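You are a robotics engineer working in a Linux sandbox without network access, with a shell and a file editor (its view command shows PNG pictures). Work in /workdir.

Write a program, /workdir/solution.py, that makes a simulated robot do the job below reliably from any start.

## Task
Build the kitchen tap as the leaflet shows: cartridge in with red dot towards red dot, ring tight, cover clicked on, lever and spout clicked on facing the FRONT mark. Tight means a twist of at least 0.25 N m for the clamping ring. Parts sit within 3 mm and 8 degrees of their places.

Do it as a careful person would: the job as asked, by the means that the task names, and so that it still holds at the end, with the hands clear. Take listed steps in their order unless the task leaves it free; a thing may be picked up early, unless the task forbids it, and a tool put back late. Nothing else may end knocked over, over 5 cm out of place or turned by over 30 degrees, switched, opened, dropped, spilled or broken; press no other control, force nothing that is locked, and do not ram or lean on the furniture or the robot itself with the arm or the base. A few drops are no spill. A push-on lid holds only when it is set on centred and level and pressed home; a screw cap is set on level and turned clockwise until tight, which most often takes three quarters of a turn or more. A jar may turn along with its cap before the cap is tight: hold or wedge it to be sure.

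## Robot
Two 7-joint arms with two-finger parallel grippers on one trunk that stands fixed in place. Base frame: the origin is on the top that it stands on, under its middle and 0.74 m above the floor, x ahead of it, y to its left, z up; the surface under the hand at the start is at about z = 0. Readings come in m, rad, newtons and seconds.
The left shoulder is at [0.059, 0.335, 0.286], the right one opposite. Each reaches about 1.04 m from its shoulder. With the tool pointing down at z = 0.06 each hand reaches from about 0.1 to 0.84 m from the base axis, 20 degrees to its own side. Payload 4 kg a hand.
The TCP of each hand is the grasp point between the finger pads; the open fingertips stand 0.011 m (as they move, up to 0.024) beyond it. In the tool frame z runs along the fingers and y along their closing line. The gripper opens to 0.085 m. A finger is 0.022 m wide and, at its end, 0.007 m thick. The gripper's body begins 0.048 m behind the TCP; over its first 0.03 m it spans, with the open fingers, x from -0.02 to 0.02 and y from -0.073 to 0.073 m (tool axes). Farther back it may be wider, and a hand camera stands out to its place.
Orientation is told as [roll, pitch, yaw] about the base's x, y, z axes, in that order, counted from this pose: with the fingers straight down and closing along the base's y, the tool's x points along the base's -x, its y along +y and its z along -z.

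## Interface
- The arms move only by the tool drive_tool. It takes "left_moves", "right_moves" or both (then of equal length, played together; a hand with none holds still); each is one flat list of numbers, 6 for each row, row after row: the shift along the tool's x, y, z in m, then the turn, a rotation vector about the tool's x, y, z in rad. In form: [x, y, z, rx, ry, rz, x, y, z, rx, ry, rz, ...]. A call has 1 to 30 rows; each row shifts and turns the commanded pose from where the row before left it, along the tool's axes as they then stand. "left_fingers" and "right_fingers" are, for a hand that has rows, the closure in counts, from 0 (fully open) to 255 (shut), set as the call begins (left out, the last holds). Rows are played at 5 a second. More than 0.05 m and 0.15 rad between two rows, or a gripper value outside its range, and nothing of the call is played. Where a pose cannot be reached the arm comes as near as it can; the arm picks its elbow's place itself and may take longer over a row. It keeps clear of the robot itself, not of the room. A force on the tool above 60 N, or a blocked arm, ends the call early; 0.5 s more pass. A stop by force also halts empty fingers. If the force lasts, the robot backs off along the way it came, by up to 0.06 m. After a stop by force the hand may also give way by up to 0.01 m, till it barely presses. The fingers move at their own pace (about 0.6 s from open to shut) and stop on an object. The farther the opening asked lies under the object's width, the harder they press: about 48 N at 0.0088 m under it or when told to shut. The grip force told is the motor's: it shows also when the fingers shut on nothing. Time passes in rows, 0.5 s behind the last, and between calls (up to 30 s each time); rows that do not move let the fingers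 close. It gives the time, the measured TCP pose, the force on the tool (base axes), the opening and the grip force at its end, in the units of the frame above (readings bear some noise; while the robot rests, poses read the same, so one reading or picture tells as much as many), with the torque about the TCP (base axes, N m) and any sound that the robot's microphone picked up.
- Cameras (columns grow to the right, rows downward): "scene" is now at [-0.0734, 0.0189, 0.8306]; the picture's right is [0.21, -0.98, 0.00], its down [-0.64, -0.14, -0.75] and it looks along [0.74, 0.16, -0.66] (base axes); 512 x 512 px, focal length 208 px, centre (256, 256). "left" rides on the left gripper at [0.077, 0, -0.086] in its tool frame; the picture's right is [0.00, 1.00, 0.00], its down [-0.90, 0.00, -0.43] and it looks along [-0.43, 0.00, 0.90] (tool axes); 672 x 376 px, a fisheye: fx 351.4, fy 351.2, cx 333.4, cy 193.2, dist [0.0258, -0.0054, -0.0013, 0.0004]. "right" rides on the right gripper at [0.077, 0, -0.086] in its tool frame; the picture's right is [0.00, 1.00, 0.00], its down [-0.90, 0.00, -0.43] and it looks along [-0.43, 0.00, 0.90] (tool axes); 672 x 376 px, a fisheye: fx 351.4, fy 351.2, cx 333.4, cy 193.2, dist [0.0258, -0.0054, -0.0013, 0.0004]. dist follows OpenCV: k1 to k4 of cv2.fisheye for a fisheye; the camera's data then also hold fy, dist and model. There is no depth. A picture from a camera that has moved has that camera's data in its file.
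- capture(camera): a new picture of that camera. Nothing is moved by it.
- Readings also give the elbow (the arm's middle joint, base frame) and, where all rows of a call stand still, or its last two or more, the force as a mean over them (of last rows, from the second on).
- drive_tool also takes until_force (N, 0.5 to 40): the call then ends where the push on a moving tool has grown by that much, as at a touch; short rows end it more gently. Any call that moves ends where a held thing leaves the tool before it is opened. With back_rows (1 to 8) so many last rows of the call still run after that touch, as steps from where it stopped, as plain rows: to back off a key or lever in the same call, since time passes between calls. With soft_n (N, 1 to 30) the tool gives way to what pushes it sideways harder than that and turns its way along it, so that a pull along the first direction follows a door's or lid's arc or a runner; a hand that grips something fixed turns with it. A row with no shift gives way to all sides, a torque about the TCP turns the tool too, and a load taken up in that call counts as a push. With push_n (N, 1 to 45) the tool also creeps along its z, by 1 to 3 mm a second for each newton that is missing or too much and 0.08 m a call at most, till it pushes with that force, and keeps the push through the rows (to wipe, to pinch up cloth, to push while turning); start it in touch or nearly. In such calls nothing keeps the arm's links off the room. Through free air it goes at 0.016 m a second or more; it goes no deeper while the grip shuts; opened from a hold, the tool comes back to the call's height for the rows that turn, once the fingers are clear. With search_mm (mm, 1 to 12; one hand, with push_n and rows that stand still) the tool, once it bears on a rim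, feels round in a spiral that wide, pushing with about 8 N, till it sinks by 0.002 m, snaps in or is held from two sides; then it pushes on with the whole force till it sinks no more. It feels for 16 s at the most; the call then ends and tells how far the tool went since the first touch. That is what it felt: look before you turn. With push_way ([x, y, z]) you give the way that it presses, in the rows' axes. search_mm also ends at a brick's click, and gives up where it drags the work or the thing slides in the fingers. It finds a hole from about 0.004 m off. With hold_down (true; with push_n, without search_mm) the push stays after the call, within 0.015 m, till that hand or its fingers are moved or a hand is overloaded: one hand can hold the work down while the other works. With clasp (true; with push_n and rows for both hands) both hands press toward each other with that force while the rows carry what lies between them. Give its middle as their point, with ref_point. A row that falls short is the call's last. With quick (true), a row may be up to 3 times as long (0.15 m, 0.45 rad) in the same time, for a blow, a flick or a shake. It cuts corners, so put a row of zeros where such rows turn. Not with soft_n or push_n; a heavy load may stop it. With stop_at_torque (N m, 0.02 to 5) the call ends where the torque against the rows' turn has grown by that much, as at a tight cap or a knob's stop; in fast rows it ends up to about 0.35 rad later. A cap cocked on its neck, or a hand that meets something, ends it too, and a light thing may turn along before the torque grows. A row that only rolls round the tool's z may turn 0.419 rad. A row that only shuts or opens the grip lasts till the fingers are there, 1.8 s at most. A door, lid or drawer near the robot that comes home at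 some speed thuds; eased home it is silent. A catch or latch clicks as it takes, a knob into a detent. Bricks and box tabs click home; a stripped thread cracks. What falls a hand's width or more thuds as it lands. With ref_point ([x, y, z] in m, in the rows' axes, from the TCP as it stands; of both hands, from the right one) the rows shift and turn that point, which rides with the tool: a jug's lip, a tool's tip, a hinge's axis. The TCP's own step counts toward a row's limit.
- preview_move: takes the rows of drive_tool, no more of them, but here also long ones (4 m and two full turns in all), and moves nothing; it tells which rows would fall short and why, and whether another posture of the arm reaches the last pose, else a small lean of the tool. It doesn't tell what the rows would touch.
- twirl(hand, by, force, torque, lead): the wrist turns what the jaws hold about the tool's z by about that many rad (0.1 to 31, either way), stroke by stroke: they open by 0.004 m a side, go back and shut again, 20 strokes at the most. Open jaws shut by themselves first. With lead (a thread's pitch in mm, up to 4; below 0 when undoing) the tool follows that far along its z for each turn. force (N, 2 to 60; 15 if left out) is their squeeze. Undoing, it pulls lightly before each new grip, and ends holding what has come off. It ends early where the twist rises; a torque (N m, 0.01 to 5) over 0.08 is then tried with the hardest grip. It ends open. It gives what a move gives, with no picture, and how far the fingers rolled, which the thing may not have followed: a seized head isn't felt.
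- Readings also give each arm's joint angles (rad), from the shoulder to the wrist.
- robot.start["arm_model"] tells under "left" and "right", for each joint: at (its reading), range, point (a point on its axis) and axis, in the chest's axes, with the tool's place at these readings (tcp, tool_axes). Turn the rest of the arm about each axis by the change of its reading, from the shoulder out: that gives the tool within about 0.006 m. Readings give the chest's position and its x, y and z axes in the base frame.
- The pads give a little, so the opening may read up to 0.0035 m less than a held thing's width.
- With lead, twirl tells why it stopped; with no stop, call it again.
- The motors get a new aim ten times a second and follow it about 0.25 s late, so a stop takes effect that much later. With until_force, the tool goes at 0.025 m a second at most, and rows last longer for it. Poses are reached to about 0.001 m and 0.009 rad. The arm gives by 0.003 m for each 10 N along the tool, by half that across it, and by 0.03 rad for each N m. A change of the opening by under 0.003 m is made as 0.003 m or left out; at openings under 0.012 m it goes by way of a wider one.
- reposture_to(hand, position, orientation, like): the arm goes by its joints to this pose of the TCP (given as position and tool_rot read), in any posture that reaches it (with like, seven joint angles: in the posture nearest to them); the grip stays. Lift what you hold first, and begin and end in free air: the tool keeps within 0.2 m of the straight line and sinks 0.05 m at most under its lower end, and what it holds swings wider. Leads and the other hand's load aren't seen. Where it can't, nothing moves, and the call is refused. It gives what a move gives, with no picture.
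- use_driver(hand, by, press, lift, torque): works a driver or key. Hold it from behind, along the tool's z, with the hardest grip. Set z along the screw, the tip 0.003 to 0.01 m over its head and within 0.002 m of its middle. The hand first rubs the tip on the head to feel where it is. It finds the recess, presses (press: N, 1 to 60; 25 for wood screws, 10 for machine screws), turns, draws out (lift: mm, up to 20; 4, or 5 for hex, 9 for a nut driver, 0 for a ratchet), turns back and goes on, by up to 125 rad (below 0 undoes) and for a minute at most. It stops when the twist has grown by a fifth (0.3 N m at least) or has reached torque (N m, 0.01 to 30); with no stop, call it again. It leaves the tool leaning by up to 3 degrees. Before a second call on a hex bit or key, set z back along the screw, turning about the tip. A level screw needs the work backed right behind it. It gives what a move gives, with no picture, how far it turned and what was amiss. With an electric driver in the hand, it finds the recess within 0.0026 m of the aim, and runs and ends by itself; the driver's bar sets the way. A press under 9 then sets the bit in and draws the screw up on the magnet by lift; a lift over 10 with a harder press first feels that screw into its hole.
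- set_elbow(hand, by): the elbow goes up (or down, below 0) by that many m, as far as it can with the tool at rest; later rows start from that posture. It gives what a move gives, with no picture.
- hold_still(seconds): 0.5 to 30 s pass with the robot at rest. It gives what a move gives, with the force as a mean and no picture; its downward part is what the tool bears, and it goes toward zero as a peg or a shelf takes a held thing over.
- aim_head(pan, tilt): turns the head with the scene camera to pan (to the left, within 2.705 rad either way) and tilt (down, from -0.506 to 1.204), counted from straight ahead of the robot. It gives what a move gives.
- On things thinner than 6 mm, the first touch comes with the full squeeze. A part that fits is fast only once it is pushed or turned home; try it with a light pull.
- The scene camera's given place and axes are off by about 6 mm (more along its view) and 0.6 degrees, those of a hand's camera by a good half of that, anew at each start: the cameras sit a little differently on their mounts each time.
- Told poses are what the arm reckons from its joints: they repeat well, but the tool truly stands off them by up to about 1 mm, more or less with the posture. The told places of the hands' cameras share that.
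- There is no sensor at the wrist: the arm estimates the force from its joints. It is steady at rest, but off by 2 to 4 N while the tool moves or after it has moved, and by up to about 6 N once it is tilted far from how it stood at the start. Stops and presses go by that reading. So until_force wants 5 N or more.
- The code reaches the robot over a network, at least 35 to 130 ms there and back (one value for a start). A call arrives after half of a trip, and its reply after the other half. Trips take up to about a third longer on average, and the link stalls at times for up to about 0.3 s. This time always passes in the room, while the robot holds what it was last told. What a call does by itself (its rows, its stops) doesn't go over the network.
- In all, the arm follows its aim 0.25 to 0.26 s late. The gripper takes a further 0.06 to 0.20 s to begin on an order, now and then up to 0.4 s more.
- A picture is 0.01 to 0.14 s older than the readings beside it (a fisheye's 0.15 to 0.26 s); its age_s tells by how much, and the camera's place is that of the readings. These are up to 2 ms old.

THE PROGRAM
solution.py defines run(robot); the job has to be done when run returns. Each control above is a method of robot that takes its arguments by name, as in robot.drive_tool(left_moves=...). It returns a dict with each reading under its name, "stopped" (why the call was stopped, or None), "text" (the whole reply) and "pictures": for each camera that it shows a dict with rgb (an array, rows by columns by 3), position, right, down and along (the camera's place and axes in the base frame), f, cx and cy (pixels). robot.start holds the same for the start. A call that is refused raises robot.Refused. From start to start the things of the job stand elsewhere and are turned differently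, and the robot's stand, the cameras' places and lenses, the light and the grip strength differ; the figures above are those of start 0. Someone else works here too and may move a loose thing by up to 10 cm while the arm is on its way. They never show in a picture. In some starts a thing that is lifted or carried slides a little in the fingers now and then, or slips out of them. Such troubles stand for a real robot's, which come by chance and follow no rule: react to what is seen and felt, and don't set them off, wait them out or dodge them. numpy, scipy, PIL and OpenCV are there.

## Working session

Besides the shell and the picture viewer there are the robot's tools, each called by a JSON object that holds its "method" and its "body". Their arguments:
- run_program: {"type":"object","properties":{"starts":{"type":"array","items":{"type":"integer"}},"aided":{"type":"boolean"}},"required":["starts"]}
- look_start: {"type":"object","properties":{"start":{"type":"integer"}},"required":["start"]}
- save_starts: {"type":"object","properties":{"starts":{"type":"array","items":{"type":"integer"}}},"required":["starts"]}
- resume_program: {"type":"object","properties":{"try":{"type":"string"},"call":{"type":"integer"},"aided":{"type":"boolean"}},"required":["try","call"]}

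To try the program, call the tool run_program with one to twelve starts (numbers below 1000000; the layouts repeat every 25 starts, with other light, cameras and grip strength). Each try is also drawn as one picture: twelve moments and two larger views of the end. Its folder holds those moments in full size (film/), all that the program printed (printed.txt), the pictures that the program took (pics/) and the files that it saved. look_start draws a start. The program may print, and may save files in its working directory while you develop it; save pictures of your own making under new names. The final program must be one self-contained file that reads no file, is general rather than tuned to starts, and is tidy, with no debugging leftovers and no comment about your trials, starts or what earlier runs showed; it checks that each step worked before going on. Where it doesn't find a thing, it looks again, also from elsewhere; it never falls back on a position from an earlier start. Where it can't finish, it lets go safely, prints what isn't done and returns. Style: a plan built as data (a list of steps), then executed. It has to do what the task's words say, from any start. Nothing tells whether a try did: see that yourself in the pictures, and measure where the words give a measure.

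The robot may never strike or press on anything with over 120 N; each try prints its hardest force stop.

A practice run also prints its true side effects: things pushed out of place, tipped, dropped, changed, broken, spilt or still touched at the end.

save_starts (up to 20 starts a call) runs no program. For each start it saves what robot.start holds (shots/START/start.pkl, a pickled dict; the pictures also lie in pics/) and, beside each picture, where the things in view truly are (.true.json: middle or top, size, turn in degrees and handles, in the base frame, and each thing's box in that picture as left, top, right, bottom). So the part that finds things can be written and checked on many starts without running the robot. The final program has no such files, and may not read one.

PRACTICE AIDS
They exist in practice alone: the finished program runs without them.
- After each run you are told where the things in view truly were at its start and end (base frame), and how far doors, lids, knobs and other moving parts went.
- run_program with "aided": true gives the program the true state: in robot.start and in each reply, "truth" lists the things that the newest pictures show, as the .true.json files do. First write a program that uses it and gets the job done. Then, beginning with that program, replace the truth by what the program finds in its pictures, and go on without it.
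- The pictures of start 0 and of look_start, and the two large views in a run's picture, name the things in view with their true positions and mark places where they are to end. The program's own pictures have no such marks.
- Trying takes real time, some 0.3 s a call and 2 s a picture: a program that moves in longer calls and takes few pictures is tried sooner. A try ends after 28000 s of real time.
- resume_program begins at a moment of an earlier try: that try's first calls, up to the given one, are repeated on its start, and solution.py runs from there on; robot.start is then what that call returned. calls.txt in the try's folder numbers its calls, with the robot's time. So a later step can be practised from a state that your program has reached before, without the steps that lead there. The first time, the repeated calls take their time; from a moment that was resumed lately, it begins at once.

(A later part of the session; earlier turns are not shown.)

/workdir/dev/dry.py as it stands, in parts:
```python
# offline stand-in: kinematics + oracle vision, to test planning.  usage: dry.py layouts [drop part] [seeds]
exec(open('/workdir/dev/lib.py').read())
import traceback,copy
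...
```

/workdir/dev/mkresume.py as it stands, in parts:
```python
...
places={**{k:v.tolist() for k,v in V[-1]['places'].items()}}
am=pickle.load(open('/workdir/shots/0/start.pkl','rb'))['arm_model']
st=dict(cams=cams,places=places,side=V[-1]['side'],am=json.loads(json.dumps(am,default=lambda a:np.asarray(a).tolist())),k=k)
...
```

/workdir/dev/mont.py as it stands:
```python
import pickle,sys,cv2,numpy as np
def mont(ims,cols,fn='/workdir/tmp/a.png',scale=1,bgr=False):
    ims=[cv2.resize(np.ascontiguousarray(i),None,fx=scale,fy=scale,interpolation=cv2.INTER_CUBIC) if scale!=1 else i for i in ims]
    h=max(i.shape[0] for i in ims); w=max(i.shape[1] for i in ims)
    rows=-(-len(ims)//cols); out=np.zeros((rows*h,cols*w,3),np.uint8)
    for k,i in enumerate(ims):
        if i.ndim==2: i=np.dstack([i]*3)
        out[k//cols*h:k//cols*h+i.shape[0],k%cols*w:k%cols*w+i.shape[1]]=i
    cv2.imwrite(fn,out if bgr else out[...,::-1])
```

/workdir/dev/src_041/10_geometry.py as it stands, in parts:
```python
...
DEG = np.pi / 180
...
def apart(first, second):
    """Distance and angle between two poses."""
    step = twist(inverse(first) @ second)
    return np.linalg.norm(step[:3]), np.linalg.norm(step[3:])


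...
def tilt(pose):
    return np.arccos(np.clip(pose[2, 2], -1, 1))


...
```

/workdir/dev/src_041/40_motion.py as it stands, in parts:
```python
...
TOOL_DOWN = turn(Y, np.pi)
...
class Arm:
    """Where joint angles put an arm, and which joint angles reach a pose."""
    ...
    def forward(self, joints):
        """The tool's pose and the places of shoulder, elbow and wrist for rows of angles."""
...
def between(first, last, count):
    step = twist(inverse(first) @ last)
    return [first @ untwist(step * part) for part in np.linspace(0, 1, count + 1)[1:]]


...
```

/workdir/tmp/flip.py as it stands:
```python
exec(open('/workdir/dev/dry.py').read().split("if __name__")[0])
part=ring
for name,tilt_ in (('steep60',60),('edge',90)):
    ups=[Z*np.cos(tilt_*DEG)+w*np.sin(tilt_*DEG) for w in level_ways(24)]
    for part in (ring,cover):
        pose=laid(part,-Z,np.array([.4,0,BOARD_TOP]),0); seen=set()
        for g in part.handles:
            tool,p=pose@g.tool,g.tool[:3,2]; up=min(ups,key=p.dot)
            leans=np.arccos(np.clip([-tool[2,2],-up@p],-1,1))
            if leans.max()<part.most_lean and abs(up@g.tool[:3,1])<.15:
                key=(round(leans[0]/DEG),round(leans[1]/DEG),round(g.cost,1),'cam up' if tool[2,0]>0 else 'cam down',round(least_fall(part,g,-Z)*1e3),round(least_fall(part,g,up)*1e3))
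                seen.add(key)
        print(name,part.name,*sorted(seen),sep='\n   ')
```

```bash
cd /workdir
awk -F'[ s]' '{t=substr($1,2)+0} t>=1340 && t<=1800' runs/041_start303/log.txt | grep -v "  roll\|examine" | cut -c1-200; echo; awk -F'[ s]' '{t=substr($1,2)+0} t>=340 && t<=405' runs/041_start300/log.txt | cut -c1-200
```

```text
[1350s c664] cand cover 3.8s 0.44 (291.3,-83.2,24.6) y39.7 t177.6 0.17 (308.1,-82.4,31.7) y4.9 t83.4
[1372s c680] took cover right gap 52.1 lean 28 hover-fit [-0.0 0.3 -0.2 -0.1 0.3 0.0] 1 holds
[1380s c684]   ! reposture_to stopped (right hand): the held thing left the tool; the commanded pose is now the measured one ['heard: thud']
[1382s c685] SETBACK the cover slipped out of the fingers
[1402s c695] cand cover False 6.0s 0.53 (136.0,6.3,0.0) y-0.0 t2.0
[1413s c698]   reach failed right 0 options view_from
[1418s c701] cand cover 3.6s 0.48 (136.3,6.0,16.9) y-27.3 t178.6
[1445s c717] took cover right gap 51.1 lean 29 hover-fit [0.4 -0.1 0.5 0.2 0.3 -0.0] 1 holds
[1463s c724] hold [-0.4 0.3 0.1 -0.0 0.0 0.0] support 0.44
[1498s c743] cand cover 4.0s 0.41 (235.8,-87.0,34.0) y46.9 t87.9 0.20 (222.2,-74.5,33.0) y36.4 t85.4
[1533s c761] took cover left gap 51.7 lean 32 hover-fit [0.5 -0.1 -0.3 -0.8 -0.4 -0.0] 1 holds
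[1535s c762]   reach failed left 1 options set_down
[1535s c762]   reach failed left 1 options set_down
[1535s c762] SETBACK there is no place to set the cover down
[1538s c763]   bear 1 [ 0.1 -1.6 -0.1] [-282.4 73.3 8.7 2.4 -88.8 2.1]
[1540s c766] hold [0.2 0.4 -0.3 -0.0 -0.0 -0.1] support 0.60
[1572s c785] cand cover 4.2s 0.44 (234.2,-85.6,33.5) y47.5 t88.0
[1606s c803] took cover left gap 52.1 lean 32 hover-fit [0.9 -0.2 -0.9 -0.8 -0.3 -0.0] 1 holds
[1607s c804]   reach failed left 1 options set_down
[1607s c804]   reach failed left 1 options set_down
[1607s c804] SETBACK there is no place to set the cover down
[1610s c805]   bear 1 [ 0.3 -0.3  0.6] [-281.6 76.7 9.2 2.5 -88.6 2.1]
[1612s c808] hold [0.7 0.1 -0.3 -0.0 -0.0 -0.1] support 0.58
[1644s c827] cand cover 3.7s 0.40 (244.1,-92.7,32.8) y47.9 t87.9 0.20 (216.2,-90.4,35.4) y-138.4 t94.6
[1676s c845] took cover left gap 52.1 lean 31 hover-fit [1.1 0.1 -0.8 -1.0 -0.3 -0.0] 1 holds
[1677s c846]   ! drive_tool stopped in row 4 (left hand): the held thing left the tool; the commanded pose is now the measured one []
[1679s c847] SETBACK the cover slipped out of the fingers
[1707s c858] cand cover False 6.5s 0.55 (212.7,-139.2,10.4) y-0.0 t1.1
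[1725s c864] cand cover 4.3s 0.45 (212.9,-139.1,25.2) y-98.9 t178.6
[1754s c880] took cover right gap 51.7 lean 47 hover-fit [-0.7 0.4 0.1 0.0 -0.1 0.0] 1 holds
[1759s c882]   ! reposture_to stopped (right hand): the held thing left the tool; the commanded pose is now the measured one []
[1760s c883] SETBACK the cover slipped out of the fingers
[1780s c893] cand cover False 6.4s 0.51 (197.3,-267.4,17.0) y-100.1 t179.1 0.24 (196.3,-256.2,11.6) y2.6 t15.4
[1798s c899] cand cover 3.8s 0.46 (197.3,-267.5,16.4) y-114.8 t178.6 0.18 (202.7,-271.6,24.0) y139.7 t89.2

[352s c145] cand clamping ring 3.1s 0.64 (585.0,-174.0,8.0) y-0.0 t0.3
[352s c145]   examine clamping ring True middle [ 585. -174.   16.] true ([0.586, -0.174, 0.016], -144.0, 0)
[383s c161] took clamping ring right gap 46.0 lean 30 hover-fit [-0.5 0.1 -0.1 -0.0 0.1 0.0] 1 holds
[390s c164]   refused reposture_to was refused: it found no way there; nothing moved [ 0.572 -0.183  0.17 ] [-0.42  0.7  -0.27  2.05  1.58 -0.81 -0.47] from [-0.03  0.63 -0.29  1.9   1.22  0.02  0.5 ]
[395s c165]   refused reposture_to was refused: it found no way there; nothing moved [ 0.572 -0.183  0.23 ] [-0.46  0.56 -0.32  2.02  1.72 -0.82 -0.71] from [ 0.32  0.48 -0.35  1.66  0.81  0.96  1.54]
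[401s c167]   refused reposture_to was refused: it found no way there; nothing moved [ 0.572 -0.183  0.3  ] [-0.52  0.43 -0.39  1.94  1.89 -0.86 -0.99] from [-0.09  0.42 -0.36  1.73  1.25  0.12  0.39]
[401s c167]   refused reposture_to was refused: it found no way there; nothing moved [ 0.575 -0.168  0.38 ] [ 0.3   0.37 -0.39  1.33  0.64  1.31  1.84] from [-0.09  0.42 -0.36  1.73  1.25  0.12  0.39]
[401s c167]   reach failed right 1 options set_down
[401s c167]   refused reposture_to was refused: it found no way there; nothing moved [ 0.585 -0.185  0.102] [-0.19  1.11 -0.    1.22  2.25 -1.5  -0.71] from [-0.09  0.42 -0.36  1.73  1.25  0.12  0.39]
[401s c167]   refused reposture_to was refused: it found no way there; nothing moved [ 0.585 -0.185  0.17 ] [-0.19  1.   -0.    1.22  2.25 -1.57 -0.8 ] from [-0.09  0.42 -0.36  1.73  1.25  0.12  0.39]
[401s c167]   refused reposture_to was refused: it found no way there; nothing moved [ 0.585 -0.185  0.23 ] [-0.19  0.91 -0.    1.18  2.25 -1.65 -0.89] from [-0.09  0.42 -0.36  1.73  1.25  0.12  0.39]
[401s c167]   refused reposture_to was refused: it found no way there; nothing moved [ 0.585 -0.185  0.3  ] [-0.19  0.83  0.    1.11  2.23 -1.74 -1.02] from [-0.09  0.42 -0.36  1.73  1.25  0.12  0.39]
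[401s c167]   reach failed right 1 options set_down
[401s c167]   refused reposture_to was refused: it found no way there; nothing moved [ 0.604 -0.23   0.102] [-0.46  0.9  -0.22  1.91  1.65 -0.85 -0.41] from [-0.09  0.42 -0.36  1.73  1.25  0.12  0.39]
[401s c167]   refused reposture_to was refused: it found no way there; nothing moved [ 0.604 -0.23   0.17 ] [-0.49  0.75 -0.26  1.9   1.76 -0.86 -0.61] from [-0.09  0.42 -0.36  1.73  1.25  0.12  0.39]
[401s c167]   refused reposture_to was refused: it found no way there; nothing moved [ 0.604 -0.23   0.23 ] [-0.51  0.63 -0.29  1.87  1.87 -0.89 -0.82] from [-0.09  0.42 -0.36  1.73  1.25  0.12  0.39]
[401s c167]   refused reposture_to was refused: it found no way there; nothing moved [ 0.604 -0.23   0.3  ] [-0.55  0.5  -0.34  1.79  1.99 -0.95 -1.05] from [-0.09  0.42 -0.36  1.73  1.25  0.12  0.39]
[401s c167]   reach failed right 1 options set_down
[401s c167]   refused reposture_to was refused: it found no way there; nothing moved [ 0.617 -0.231  0.102] [-0.25  1.19  0.    1.    2.29 -1.62 -0.79] from [-0.09  0.42 -0.36  1.73  1.25  0.12  0.39]
[401s c167]   refused reposture_to was refused: it found no way there; nothing moved [ 0.617 -0.231  0.17 ] [-0.25  1.09 -0.    0.99  2.28 -1.69 -0.87] from [-0.09  0.42 -0.36  1.73  1.25  0.12  0.39]
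[401s c167]   refused reposture_to was refused: it found no way there; nothing moved [ 0.617 -0.231  0.23 ] [-0.25  1.01 -0.    0.96  2.26 -1.77 -0.96] from [-0.09  0.42 -0.36  1.73  1.25  0.12  0.39]
[401s c167]   refused reposture_to was refused: it found no way there; nothing moved [ 0.617 -0.231  0.3  ] [-0.25  0.95  0.    0.87  2.23 -1.87 -1.08] from [-0.09  0.42 -0.36  1.73  1.25  0.12  0.39]
[401s c167]   reach failed right 1 options set_down
[401s c167] SETBACK there is no place to set the clamping ring down
[405s c168]   bear 1 [-0.6 -0.2 -0.5] [136.3 -249.9 231.4 54.6 -31.3 -36.0]
```

```bash
cd /workdir; grep -c refused runs/0[34]*/log.txt | grep -v ":0"; cat > tmp/rf.py <<'E'
exec(open('/workdir/dev/lib.py').read())
import re
S=pickle.load(open('/workdir/shots/0/start.pkl','rb')); A={k:Arm(S,k) for k in('left','right')}
for f in sorted(glob.glob('/workdir/runs/04[1]_*/log.txt')+glob.glob('/workdir/runs/037_*/log.txt')):
    for l in open(f):
        if 'refused' not in l: continue
        p,q,q0=[np.array(x.split(),float) for x in re.findall(r'\[([-\d. ]+)\]',l)[-3:]]
        side=min(A,key=lambda k:np.linalg.norm(A[k].forward(q[None])[0][0][:3,3]-p)); J=np.linspace(q0,q,11); P=A[side].forward(J)[0]
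        dev=[apart(a,b)[1]/DEG for a,b in zip(P[1:],between(P[0],P[-1],10))]
        print(f.split('/')[-2][4:],l.split(']')[0],side[0],q0,q,'z',(P[::5,2,3]*1e3).round(),'lean',[round(tilt(x@TOOL_DOWN)/DEG) for x in P[::5]],'maxlean',round(max(tilt(x@TOOL_DOWN) for x in P)/DEG),'dev',round(max(dev)),'turn',round(apart(P[0],P[-1])[1]/DEG), l[l.index('refused:')+9:][:25])
E
OMP_NUM_THREADS=1 python tmp/rf.py | cut -c1-230
```

```text
runs/033_start206/log.txt:12
runs/037_start303/log.txt:4
runs/041_start300/log.txt:51
runs/041_start303/log.txt:10
runs/041_start307/log.txt:24
runs/041_start323/log.txt:14
start303 [912s c453 l [ 0.14  0.81  0.03  0.94 -0.    1.44 -2.66] [ 0.18  0.96 -0.81  1.08 -1.   -0.17 -1.67] z [211. 283. 390.] lean [3, 52, 76] maxlean 76 dev 26 turn 79 it found no way there; no
start303 [914s c454 l [ 0.14  0.8   0.03  0.9  -0.    1.49 -2.66] [ 0.18  0.95 -0.82  1.06 -0.99 -0.15 -1.67] z [229. 301. 411.] lean [3, 53, 78] maxlean 78 dev 27 turn 81 it found no way there; no
start303 [916s c455 l [ 0.14  0.8   0.05  0.68 -0.02  1.72 -2.65] [ 0.21  0.8  -0.58  0.88 -1.2   0.03 -1.54] z [298. 420. 573.] lean [3, 58, 89] maxlean 89 dev 30 turn 92 it found no way there; no
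start303 [917s c456 l [ 0.14  0.8   0.04  0.68 -0.02  1.72 -2.65] [ 0.19  0.92 -0.83  0.88 -1.   -0.09 -1.64] z [298. 394. 530.] lean [3, 58, 88] maxlean 88 dev 31 turn 91 it found no way there; no
start300 [390s c164 r [-0.03  0.63 -0.29  1.9   1.22  0.02  0.5 ] [-0.42  0.7  -0.27  2.05  1.58 -0.81 -0.47] z [129. 136. 170.] lean [37, 46, 60] maxlean 60 dev 5 turn 67 it found no way there; no
start300 [395s c165 r [ 0.32  0.48 -0.35  1.66  0.81  0.96  1.54] [-0.46  0.56 -0.32  2.02  1.72 -0.82 -0.71] z [233. 219. 231.] lean [30, 45, 60] maxlean 60 dev 29 turn 120 it found no way there; no
start300 [401s c167 r [-0.09  0.42 -0.36  1.73  1.25  0.12  0.39] [-0.52  0.43 -0.39  1.94  1.89 -0.86 -0.99] z [332. 321. 298.] lean [56, 59, 60] maxlean 60 dev 10 turn 72 it found no way there; no
start300 [401s c167 r [-0.09  0.42 -0.36  1.73  1.25  0.12  0.39] [ 0.3   0.37 -0.39  1.33  0.64  1.31  1.84] z [332. 366. 378.] lean [56, 47, 30] maxlean 56 dev 13 turn 70 it found no way there; no
start300 [401s c167 r [-0.09  0.42 -0.36  1.73  1.25  0.12  0.39] [-0.19  1.11 -0.    1.22  2.25 -1.5  -0.71] z [332. 250. 101.] lean [56, 61, 60] maxlean 62 dev 22 turn 81 it found no way there; no
start300 [401s c167 r [-0.09  0.42 -0.36  1.73  1.25  0.12  0.39] [-0.19  1.   -0.    1.22  2.25 -1.57 -0.8 ] z [332. 291. 168.] lean [56, 64, 60] maxlean 64 dev 24 turn 81 it found no way there; no
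start300 [401s c167 r [-0.09  0.42 -0.36  1.73  1.25  0.12  0.39] [-0.19  0.91 -0.    1.18  2.25 -1.65 -0.89] z [332. 333. 232.] lean [56, 66, 60] maxlean 67 dev 26 turn 80 it found no way there; no
start300 [401s c167 r [-0.09  0.42 -0.36  1.73  1.25  0.12  0.39] [-0.19  0.83  0.    1.11  2.23 -1.74 -1.02] z [332. 382. 301.] lean [56, 70, 60] maxlean 70 dev 29 turn 81 it found no way there; no
start300 [401s c167 r [-0.09  0.42 -0.36  1.73  1.25  0.12  0.39] [-0.46  0.9  -0.22  1.91  1.65 -0.85 -0.41] z [332. 187. 102.] lean [56, 51, 60] maxlean 60 dev 5 turn 72 it found no way there; no
start300 [401s c167 r [-0.09  0.42 -0.36  1.73  1.25  0.12  0.39] [-0.49  0.75 -0.26  1.9   1.76 -0.86 -0.61] z [332. 233. 171.] lean [56, 54, 60] maxlean 60 dev 7 turn 72 it found no way there; no
start300 [401s c167 r [-0.09  0.42 -0.36  1.73  1.25  0.12  0.39] [-0.51  0.63 -0.29  1.87  1.87 -0.89 -0.82] z [332. 275. 228.] lean [56, 57, 60] maxlean 60 dev 9 turn 73 it found no way there; no
start300 [401s c167 r [-0.09  0.42 -0.36  1.73  1.25  0.12  0.39] [-0.55  0.5  -0.34  1.79  1.99 -0.95 -1.05] z [332. 333. 303.] lean [56, 61, 60] maxlean 61 dev 12 turn 72 it found no way there; no
start300 [401s c167 r [-0.09  0.42 -0.36  1.73  1.25  0.12  0.39] [-0.25  1.19  0.    1.    2.29 -1.62 -0.79] z [332. 272. 103.] lean [56, 65, 60] maxlean 65 dev 25 turn 80 it found no way there; no
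start300 [401s c167 r [-0.09  0.42 -0.36  1.73  1.25  0.12  0.39] [-0.25  1.09 -0.    0.99  2.28 -1.69 -0.87] z [332. 314. 170.] lean [56, 67, 60] maxlean 67 dev 27 turn 80 it found no way there; no
start300 [401s c167 r [-0.09  0.42 -0.36  1.73  1.25  0.12  0.39] [-0.25  1.01 -0.    0.96  2.26 -1.77 -0.96] z [332. 353. 233.] lean [56, 70, 60] maxlean 70 dev 29 turn 81 it found no way there; no
start300 [401s c167 r [-0.09  0.42 -0.36  1.73  1.25  0.12  0.39] [-0.25  0.95  0.    0.87  2.23 -1.87 -1.08] z [332. 402. 300.] lean [56, 74, 60] maxlean 74 dev 33 turn 81 it found no way there; no
start300 [806s c384 r [ 0.23  0.57 -0.64  1.86  0.92  1.2   0.75] [-0.07  0.66 -0.32  1.87  1.54 -0.05  0.13] z [171. 138. 132.] lean [30, 31, 39] maxlean 39 dev 8 turn 54 it found no way there; no
start300 [808s c385 r [ 0.18  0.48 -0.71  1.77  0.84  1.31  0.89] [-0.1   0.55 -0.36  1.81  1.51 -0.03  0.13] z [231. 219. 226.] lean [30, 37, 48] maxlean 48 dev 10 turn 59 it found no way there; no
start300 [809s c386 r [ 0.35  0.34 -0.45  1.64  0.67  1.38  1.12] [-0.02  0.42 -0.22  1.71  1.44 -0.06  0.17] z [302. 326. 350.] lean [30, 47, 59] maxlean 59 dev 14 turn 66 it found no way there; no
start300 [811s c387 r [ 0.34  0.29 -0.46  1.45  0.64  1.58  1.27] [-0.03  0.34 -0.24  1.54  1.42 -0.03  0.14] z [380. 442. 501.] lean [30, 55, 73] maxlean 73 dev 18 turn 78 it found no way there; no
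start300 [816s c388 r [-0.04  0.6  -0.31  1.74  1.34  0.29  0.5 ] [-0.46  0.91 -0.22  2.02  2.08 -0.98 -0.31] z [197.  90.  90.] lean [43, 40, 60] maxlean 60 dev 10 turn 79 it found no way there; no
start300 [818s c389 r [-0.06  0.5  -0.34  1.74  1.38  0.25  0.39] [-0.49  0.71 -0.27  2.02  2.16 -1.07 -0.52] z [269. 181. 170.] lean [49, 47, 60] maxlean 60 dev 11 turn 79 it found no way there; no
start300 [819s c390 r [-0.06  0.43 -0.34  1.72  1.38  0.19  0.32] [-0.53  0.58 -0.31  1.99  2.2  -1.16 -0.68] z [329. 252. 228.] lean [55, 53, 60] maxlean 60 dev 13 turn 80 it found no way there; no
start300 [821s c391 r [-0.13  0.37 -0.43  1.68  1.44  0.15  0.2 ] [-0.58  0.45 -0.38  1.91  2.24 -1.28 -0.87] z [402. 340. 298.] lean [62, 59, 60] maxlean 63 dev 14 turn 80 it found no way there; no
start300 [962s c456 r [-0.56  0.48 -0.33  2.18  2.16 -0.78 -0.74] [ 0.04  0.58 -0.32  1.95  1.47  0.32 -0.13] z [167. 141. 135.] lean [44, 37, 34] maxlean 44 dev 7 turn 51 it found no way there; no
start300 [964s c457 r [-0.65  0.34 -0.43  2.1   2.29 -0.91 -0.97] [-0.02  0.47 -0.39  1.88  1.52  0.32 -0.19] z [231. 237. 235.] lean [44, 46, 45] maxlean 47 dev 10 turn 54 it found no way there; no
start300 [966s c458 r [-0.31  0.18  0.    1.99  2.28 -1.18 -1.08] [ 0.16  0.34 -0.17  1.78  1.51  0.25 -0.17] z [302. 338. 357.] lean [45, 53, 58] maxlean 58 dev 13 turn 63 it found no way there; no
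start300 [968s c459 r [-0.56  0.48 -0.33  2.18  2.16 -0.78 -0.75] [ 0.04  0.58 -0.32  1.95  1.47  0.32 -0.13] z [167. 141. 135.] lean [44, 37, 34] maxlean 44 dev 7 turn 52 it found no way there; no
start300 [968s c459 r [-0.56  0.48 -0.33  2.18  2.16 -0.78 -0.75] [-0.61  0.44 -0.38  2.29  0.4  -0.09 -0.67] z [167. 177. 125.] lean [44, 47, 32] maxlean 48 dev 10 turn 103 it found no way there; no
start300 [970s c460 r [-0.64  0.34 -0.41  2.1   2.28 -0.92 -0.97] [-0.5   0.27 -0.24  2.21  0.57 -0.02 -0.94] z [232. 264. 207.] lean [45, 53, 39] maxlean 53 dev 11 turn 107 it found no way there; no
start300 [970s c460 r [-0.64  0.34 -0.41  2.1   2.28 -0.92 -0.97] [-0.61  0.44 -0.38  2.29  0.4  -0.09 -0.67] z [232. 234. 125.] lean [45, 54, 32] maxlean 55 dev 14 turn 103 it found no way there; no
start300 [972s c461 r [-0.64  0.34 -0.41  2.1   2.28 -0.92 -0.97] [-0.5   0.27 -0.24  2.21  0.57 -0.02 -0.94] z [232. 264. 207.] lean [45, 53, 39] maxlean 53 dev 11 turn 107 it found no way there; no
start300 [972s c461 r [-0.64  0.34 -0.41  2.1   2.28 -0.92 -0.97] [-0.62  0.52 -0.48  1.96  0.92  0.08 -0.95] z [232. 249. 181.] lean [45, 52, 39] maxlean 52 dev 12 turn 90 it found no way there; no
start300 [972s c461 r [-0.64  0.34 -0.41  2.1   2.28 -0.92 -0.97] [-0.64  0.47 -0.51  1.93  0.92  0.14 -0.99] z [232. 264. 213.] lean [45, 53, 41] maxlean 53 dev 12 turn 93 it found no way there; no
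start300 [974s c462 r [-0.81  0.23 -0.59  1.98  2.38 -1.08 -1.18] [-0.67  0.34 -0.51  1.82  0.92  0.19 -1.1 ] z [301. 383. 329.] lean [45, 63, 51] maxlean 64 dev 16 turn 101 it found no way there; no
start300 [976s c463 r [-0.34  0.09 -0.04  1.82  2.35 -1.36 -1.3 ] [-0.41  0.23 -0.2   1.65  0.88  0.13 -1.21] z [379. 517. 484.] lean [44, 74, 68] maxlean 78 dev 19 turn 107 it found no way there; no
start300 [976s c463 r [-0.34  0.09 -0.04  1.82  2.35 -1.36 -1.3 ] [ 0.11  0.44 -0.14  1.81  1.62 -0.05 -0.42] z [379. 358. 278.] lean [44, 54, 52] maxlean 55 dev 13 turn 47 it found no way there; no
start300 [976s c463 r [-0.34  0.09 -0.04  1.82  2.35 -1.36 -1.3 ] [ 0.1   0.38 -0.16  1.79  1.6   0.   -0.37] z [379. 381. 328.] lean [44, 56, 56] maxlean 58 dev 13 turn 52 it found no way there; no
start300 [976s c463 r [-0.34  0.09 -0.04  1.82  2.35 -1.36 -1.3 ] [ 0.09  0.33 -0.17  1.76  1.58  0.06 -0.31] z [379. 403. 377.] lean [44, 58, 60] maxlean 62 dev 14 turn 59 it found no way there; no
start300 [976s c463 r [-0.34  0.09 -0.04  1.82  2.35 -1.36 -1.3 ] [ 0.08  0.28 -0.19  1.7   1.57  0.13 -0.24] z [379. 433. 444.] lean [44, 61, 67] maxlean 67 dev 16 turn 66 it found no way there; no
start300 [976s c463 r [-0.34  0.09 -0.04  1.82  2.35 -1.36 -1.3 ] [-0.38  0.26 -0.02  2.04  0.56 -0.26 -0.97] z [379. 455. 334.] lean [44, 74, 61] maxlean 75 dev 18 turn 108 it found no way there; no
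start300 [976s c463 r [-0.34  0.09 -0.04  1.82  2.35 -1.36 -1.3 ] [-0.38  0.18 -0.02  2.    0.64 -0.21 -1.1 ] z [379. 475. 389.] lean [44, 74, 65] maxlean 76 dev 17 turn 110 it found no way there; no
start300 [976s c463 r [-0.34  0.09 -0.04  1.82  2.35 -1.36 -1.3 ] [-0.38  0.11 -0.02  1.94  0.71 -0.14 -1.23] z [379. 498. 447.] lean [44, 75, 69] maxlean 78 dev 16 turn 113 it found no way there; no
start300 [1060s c509 r [ 0.19  0.32  0.49  2.2  -1.02  0.8  -1.03] [ 0.35  0.63  0.04  1.84 -1.63 -0.5  -0.34] z [170. 160. 165.] lean [30, 35, 46] maxlean 46 dev 9 turn 58 it found no way there; no
start300 [1062s c510 r [-0.2   0.18  0.    2.09 -0.72  0.83 -1.41] [ 0.14  0.51 -0.23  1.77 -1.48 -0.54 -0.49] z [232. 268. 278.] lean [31, 47, 55] maxlean 55 dev 13 turn 58 it found no way there; no
start300 [1062s c510 r [-0.2   0.18  0.    2.09 -0.72  0.83 -1.41] [ 0.32  0.59  0.03  1.83 -1.79 -0.62 -0.05] z [232. 234. 188.] lean [31, 44, 47] maxlean 47 dev 20 turn 65 it found no way there; no
start300 [1062s c510 r [-0.2   0.18  0.    2.09 -0.72  0.83 -1.41] [ 0.47  0.55  0.3   1.77 -1.86 -0.61  0.12] z [232. 260. 258.] lean [31, 47, 55] maxlean 55 dev 22 turn 74 it found no way there; no
start300 [1216s c593 r [ 0.3   0.29  0.53  2.25 -1.11  0.66 -1.22] [ 0.41  0.62  0.06  1.87 -1.68 -0.56 -0.43] z [169. 164. 165.] lean [30, 37, 46] maxlean 46 dev 9 turn 58 it found no way there; no
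start300 [1219s c594 r [-0.13  0.14  0.01  2.14 -0.72  0.68 -1.66] [ 0.17  0.5  -0.23  1.79 -1.48 -0.61 -0.62] z [230. 275. 282.] lean [30, 48, 56] maxlean 56 dev 13 turn 56 it found no way there; no
start300 [1219s c594 r [-0.13  0.14  0.01  2.14 -0.72  0.68 -1.66] [ 0.36  0.58  0.04  1.85 -1.88 -0.67 -0.1 ] z [230. 239. 182.] lean [30, 45, 45] maxlean 46 dev 21 turn 63 it found no way there; no
start300 [1219s c594 r [-0.13  0.14  0.01  2.14 -0.72  0.68 -1.66] [ 0.51  0.53  0.31  1.79 -1.95 -0.66  0.07] z [230. 269. 255.] lean [30, 48, 53] maxlean 53 dev 23 turn 71 it found no way there; no
start303 [466s c205 r [-0.03  0.64 -0.4   1.98  1.34  0.19 -0.02] [-0.56  0.65 -0.29  2.25  2.11 -1.   -0.37] z [ 97. 104. 169.] lean [29, 40, 60] maxlean 60 dev 6 turn 56 it found no way there; no
start303 [476s c207 r [-0.08  0.52 -0.46  1.91  1.33  0.21 -0.06] [-0.62  0.49 -0.37  2.21  2.18 -1.11 -0.57] z [192. 193. 230.] lean [40, 47, 60] maxlean 60 dev 9 turn 60 it found no way there; no
start303 [487s c209 r [ 0.04  0.39 -0.32  1.8   1.29  0.18 -0.07] [-0.34  0.28 -0.    2.13  2.16 -1.39 -0.69] z [310. 296. 302.] lean [52, 54, 60] maxlean 60 dev 13 turn 66 it found no way there; no
start303 [499s c211 r [ 0.16  0.26 -0.14  1.64  1.31  0.17 -0.13] [-0.34  0.14 -0.    1.99  2.19 -1.55 -0.92] z [479. 432. 380.] lean [69, 65, 60] maxlean 70 dev 16 turn 77 it found no way there; no
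start303 [499s c211 r [ 0.16  0.26 -0.14  1.64  1.31  0.17 -0.13] [ 0.08  0.97  0.21  1.63  2.41 -1.57 -0.25] z [479. 235. 103.] lean [69, 51, 60] maxlean 69 dev 19 turn 108 it found no way there; no
start303 [499s c211 r [ 0.16  0.26 -0.14  1.64  1.31  0.17 -0.13] [ 0.09  0.84  0.23  1.63  2.43 -1.68 -0.33] z [479. 277. 171.] lean [69, 53, 60] maxlean 69 dev 20 turn 109 it found no way there; no
start303 [499s c211 r [ 0.16  0.26 -0.14  1.64  1.31  0.17 -0.13] [ 0.11  0.74  0.26  1.6   2.43 -1.79 -0.41] z [479. 317. 229.] lean [69, 56, 60] maxlean 69 dev 21 turn 109 it found no way there; no
start303 [499s c211 r [ 0.16  0.26 -0.14  1.64  1.31  0.17 -0.13] [-0.05  0.63 -0.    1.52  2.49 -1.84 -0.62] z [479. 377. 300.] lean [69, 61, 60] maxlean 70 dev 22 turn 109 it found no way there; no
start303 [499s c211 r [ 0.16  0.26 -0.14  1.64  1.31  0.17 -0.13] [-0.41  0.62 -0.3   2.38  1.88 -0.92 -0.23] z [479. 218. 171.] lean [69, 47, 60] maxlean 69 dev 12 turn 77 it found no way there; no
start303 [1182s c576 r [ 0.11  1.07 -0.83  1.57  0.29  1.46  2.38] [-0.25  0.6  -0.31  2.43 -1.1   0.67 -0.27] z [ 91. 136. 110.] lean [45, 56, 45] maxlean 56 dev 171 turn 121 it found no way there; no
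start307 [431s c171 r [-0.22  0.62 -0.43  2.    0.9   0.02 -0.54] [-0.34  0.67 -0.28  2.17  2.19 -1.05 -0.42] z [117. 142. 169.] lean [34, 49, 60] maxlean 60 dev 10 turn 83 it found no way there; no
start307 [441s c174 r [-0.15  0.47 -0.32  1.94  0.92  0.06 -0.64] [-0.39  0.52 -0.34  2.13  2.24 -1.16 -0.59] z [202. 222. 229.] lean [41, 53, 60] maxlean 60 dev 12 turn 89 it found no way there; no
start307 [452s c177 r [-0.05  0.34 -0.18  1.84  0.86  0.02 -0.68] [-0.14  0.33 -0.    2.06  2.2  -1.44 -0.68] z [326. 336. 301.] lean [55, 63, 60] maxlean 63 dev 16 turn 93 it found no way there; no
start307 [465s c180 r [-0.05  0.26 -0.19  1.67  0.91  0.06 -0.89] [-0.14  0.2  -0.    1.92  2.22 -1.6  -0.9 ] z [465. 466. 379.] lean [67, 73, 60] maxlean 76 dev 18 turn 100 it found no way there; no
start307 [544s c224 r [ 0.13  0.35 -0.46  2.18  1.29  0.07  0.3 ] [-0.52  0.43 -0.41  2.35  2.01 -1.   -0.5 ] z [184. 187. 229.] lean [36, 45, 60] maxlean 60 dev 6 turn 62 it found no way there; no
start307 [549s c225 r [ 0.53  0.2  -0.78  1.86  0.66  1.34  1.09] [ 0.17  0.19 -0.39  2.06  1.36  0.03  0.2 ] z [300. 305. 313.] lean [30, 42, 51] maxlean 51 dev 10 turn 61 it found no way there; no
start307 [555s c227 r [ 0.11  0.53 -0.52  2.25  1.39  0.1   0.23] [-0.43  0.62 -0.3   2.4   1.89 -0.91 -0.22] z [ 92. 104. 168.] lean [24, 38, 60] maxlean 60 dev 3 turn 57 it found no way there; no
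start307 [564s c229 r [ 0.12  0.35 -0.48  2.18  1.31  0.07  0.27] [-0.52  0.43 -0.41  2.35  2.01 -1.   -0.5 ] z [186. 188. 229.] lean [36, 45, 60] maxlean 60 dev 6 turn 61 it found no way there; no
start307 [564s c229 r [ 0.12  0.35 -0.48  2.18  1.31  0.07  0.27] [ 0.06  0.78 -0.    1.75  2.44 -1.49 -0.44] z [186. 190. 172.] lean [36, 50, 60] maxlean 60 dev 18 turn 70 it found no way there; no
start307 [566s c230 r [-0.27  0.36 -0.96  2.11  0.97  0.29  0.64] [ 0.06  0.67 -0.    1.72  2.44 -1.6  -0.53] z [228. 286. 231.] lean [36, 62, 60] maxlean 62 dev 33 turn 71 it found no way there; no
start307 [566s c230 r [-0.27  0.36 -0.96  2.11  0.97  0.29  0.64] [ 0.06  0.56 -0.    1.65  2.43 -1.74 -0.65] z [228. 334. 300.] lean [36, 66, 60] maxlean 66 dev 37 turn 71 it found no way there; no
start307 [566s c230 r [-0.27  0.36 -0.96  2.11  0.97  0.29  0.64] [ 0.06  0.46 -0.    1.52  2.39 -1.9  -0.81] z [228. 396. 381.] lean [36, 71, 60] maxlean 71 dev 41 turn 70 it found no way there; no
start307 [703s c297 r [ 0.28  0.35 -0.97  1.89  0.56  1.04  2.19] [-0.06  0.43 -0.66  2.01  1.4  -0.06  0.79] z [231. 240. 251.] lean [12, 35, 49] maxlean 49 dev 13 turn 74 it found no way there; no
start307 [706s c298 r [ 0.03  0.61 -1.61  1.73  0.82  1.49  1.94] [-0.05  0.48 -0.81  1.89  1.52  0.03  0.61] z [301. 286. 297.] lean [12, 37, 54] maxlean 54 dev 15 turn 78 it found no way there; no
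start307 [708s c299 r [ 0.27  0.36 -0.98  1.89  0.56  1.04  2.2 ] [-0.06  0.43 -0.66  2.01  1.4  -0.06  0.79] z [229. 238. 251.] lean [11, 34, 49] maxlean 49 dev 13 turn 74 it found no way there; no
start307 [711s c300 r [ 0.03  0.61 -1.61  1.73  0.82  1.48  1.95] [-0.05  0.48 -0.81  1.89  1.52  0.03  0.61] z [301. 286. 297.] lean [12, 37, 54] maxlean 54 dev 15 turn 78 it found no way there; no
start307 [781s c341 r [-0.04  0.4  -0.67  2.17  1.36  0.13  0.23] [-0.52  0.43 -0.41  2.35  2.01 -1.01 -0.5 ] z [182. 189. 231.] lean [36, 45, 60] maxlean 60 dev 6 turn 60 it found no way there; no
start307 [781s c341 r [-0.04  0.4  -0.67  2.17  1.36  0.13  0.23] [ 0.5   0.19 -0.77  1.87  0.67  1.33  1.12] z [182. 240. 302.] lean [36, 33, 30] maxlean 36 dev 9 turn 55 it found no way there; no
start307 [789s c343 r [ 0.09  0.54 -0.52  2.25  1.42  0.09  0.22] [-0.43  0.62 -0.3   2.4   1.89 -0.92 -0.23] z [ 90. 104. 170.] lean [24, 39, 60] maxlean 60 dev 2 turn 58 it found no way there; no
start307 [798s c345 r [-0.04  0.4  -0.67  2.17  1.36  0.13  0.23] [-0.52  0.43 -0.41  2.35  2.01 -1.01 -0.5 ] z [182. 189. 231.] lean [36, 45, 60] maxlean 60 dev 6 turn 60 it found no way there; no
start307 [798s c345 r [-0.04  0.4  -0.67  2.17  1.36  0.13  0.23] [ 0.06  0.79  0.    1.75  2.44 -1.49 -0.44] z [182. 189. 169.] lean [36, 51, 60] maxlean 60 dev 19 turn 69 it found no way there; no
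start307 [800s c346 r [-0.39  0.46 -1.17  2.09  1.1   0.4   0.53] [ 0.06  0.67 -0.    1.72  2.44 -1.6  -0.54] z [229. 275. 231.] lean [36, 61, 60] maxlean 61 dev 32 turn 69 it found no way there; no
start307 [800s c346 r [-0.39  0.46 -1.17  2.09  1.1   0.4   0.53] [ 0.06  0.56 -0.    1.65  2.43 -1.74 -0.66] z [229. 321. 300.] lean [36, 65, 60] maxlean 65 dev 35 turn 69 it found no way there; no
start307 [800s c346 r [-0.39  0.46 -1.17  2.09  1.1   0.4   0.53] [ 0.06  0.47 -0.    1.52  2.39 -1.9  -0.81] z [229. 379. 378.] lean [36, 70, 60] maxlean 70 dev 39 turn 69 it found no way there; no
start323 [633s c275 r [ 0.07  0.46 -0.4   1.99  1.38  0.01  0.17] [-0.28  0.51 -0.    2.08  2.28 -1.38 -0.48] z [203. 201. 231.] lean [42, 49, 60] maxlean 60 dev 11 turn 61 it found no way there; no
start323 [645s c277 r [ 0.05  0.35 -0.42  1.88  1.32  0.02  0.17] [-0.28  0.36 -0.    2.    2.3  -1.53 -0.65] z [316. 304. 302.] lean [54, 57, 60] maxlean 60 dev 15 turn 68 it found no way there; no
start323 [645s c277 r [ 0.05  0.35 -0.42  1.88  1.32  0.02  0.17] [ 0.47  0.2  -0.67  1.58  0.55  1.72  0.95] z [316. 341. 380.] lean [54, 42, 30] maxlean 54 dev 15 turn 66 it found no way there; no
start323 [655s c279 r [ 0.05  0.47 -0.44  1.99  1.42  0.03  0.13] [-0.28  0.51 -0.    2.08  2.28 -1.38 -0.48] z [201. 198. 231.] lean [42, 48, 60] maxlean 60 dev 10 turn 61 it found no way there; no
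start323 [655s c279 r [ 0.05  0.47 -0.44  1.99  1.42  0.03  0.13] [-0.12  0.73 -0.54  1.76  0.62  0.78  1.25] z [201. 135.  75.] lean [42, 28, 5] maxlean 42 dev 11 turn 41 it found no way there; no
start323 [870s c388 r [-0.03  0.6  -0.43  2.05  1.38  0.15  0.05] [-0.6   0.64 -0.29  2.26  2.15 -1.01 -0.36] z [102. 110. 170.] lean [29, 40, 60] maxlean 60 dev 6 turn 55 it found no way there; no
start323 [879s c390 r [-0.09  0.48 -0.5   1.99  1.4   0.16 -0.01] [-0.67  0.48 -0.37  2.22  2.21 -1.13 -0.55] z [192. 193. 232.] lean [39, 46, 60] maxlean 60 dev 8 turn 58 it found no way there; no
start323 [890s c392 r [ 0.14  0.31 -0.19  1.88  1.26  0.09  0.11] [-0.39  0.28 -0.    2.14  2.19 -1.41 -0.67] z [320. 298. 300.] lean [53, 54, 60] maxlean 60 dev 13 turn 69 it found no way there; no
start323 [899s c394 r [-0.03  0.6  -0.42  2.05  1.41  0.15  0.02] [-0.6   0.64 -0.29  2.26  2.15 -1.01 -0.36] z [102. 108. 170.] lean [29, 40, 60] maxlean 60 dev 5 turn 55 it found no way there; no
start323 [902s c395 r [-0.54  0.62 -1.25  1.88  1.01  0.72  0.48] [-0.08  0.71 -0.    1.63  2.54 -1.7  -0.49] z [231. 279. 232.] lean [29, 63, 60] maxlean 63 dev 41 turn 76 it found no way there; no
start323 [902s c395 r [-0.54  0.62 -1.25  1.88  1.01  0.72  0.48] [-0.08  0.61 -0.    1.55  2.52 -1.84 -0.59] z [231. 330. 300.] lean [29, 67, 60] maxlean 67 dev 45 turn 75 it found no way there; no
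start323 [902s c395 r [-0.54  0.62 -1.25  1.88  1.01  0.72  0.48] [-0.23  0.6  -0.5   1.73  2.02 -0.86 -0.47] z [231. 305. 298.] lean [29, 59, 62] maxlean 64 dev 21 turn 51 it found no way there; no
start323 [904s c396 r [-0.37  0.59 -0.93  1.97  1.08  0.47  0.4 ] [-0.08  0.82 -0.    1.66  2.54 -1.58 -0.41] z [172. 202. 170.] lean [29, 56, 60] maxlean 60 dev 33 turn 76 it found no way there; no
start323 [1227s c573 r [ 0.42  0.76 -0.72  1.95  0.47  1.19 -0.38] [-0.42  1.09 -0.81  1.96 -0.04  1.09  2.3 ] z [ 92.  82. 103.] lean [30, 43, 60] maxlean 60 dev 26 turn 120 it found no way there; no
```

```bash
cd /workdir && ls dev dev/src && wc -l dev/src/*.py && cat dev/build.sh && cat dev/ed.py
```

```text
dev:
_resume.py
ba.py
base.py
build.sh
cam.py
carry.py
collect1.py
collect2.py
dims.py
drops.py
dry.py
e1.py
e2.py
e3.py
e4.py
e5.py
e6.py
e7.py
e8.py
e9.py
ed.py
exp1.py
flip.py
groups.py
kin.py
lib.py
log.py
meas.py
mkcases.py
mkresume.py
model16.py
mont.py
rankseed.py
reg.sh
regress.py
rim.py
src
src_028
src_029
src_030
src_037
src_041
stats.py
tune.py
why.py
wristshot.py

dev/src:
10_geometry.py
20_things.py
25_parts.py
30_vision.py
40_motion.py
50_bench.py
60_lookout.py
70_fitter.py
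80_plan.py
   352 dev/src/10_geometry.py
    88 dev/src/20_things.py
   137 dev/src/25_parts.py
   380 dev/src/30_vision.py
   383 dev/src/40_motion.py
   140 dev/src/50_bench.py
   211 dev/src/60_lookout.py
   443 dev/src/70_fitter.py
    75 dev/src/80_plan.py
  2209 total
#!/bin/bash
# build.sh [extra dev files...] -> /workdir/solution.py
cd /workdir/dev; cat src/*.py "$@" > /workdir/solution.py; python -c "import ast;ast.parse(open('/workdir/solution.py').read())"
def sub(name,old,new):
    import glob
    p=glob.glob(f'/workdir/dev/src/{name}*.py')[0] if not name.endswith('.py') else '/workdir/dev/'+name
    s=open(p).read(); assert s.count(old)==1,(name,s.count(old),old[:60]); open(p,'w').write(s.replace(old,new))
def block(name,first,nxt,new):
    import glob
    p=glob.glob(f'/workdir/dev/src/{name}*.py')[0]; s=open(p).read(); assert s.count(first)==1,(first,s.count(first))
    a=s.index(first); b=s.index(nxt,a+1) if nxt else len(s); open(p,'w').write(s[:a]+new+s[b:])
```

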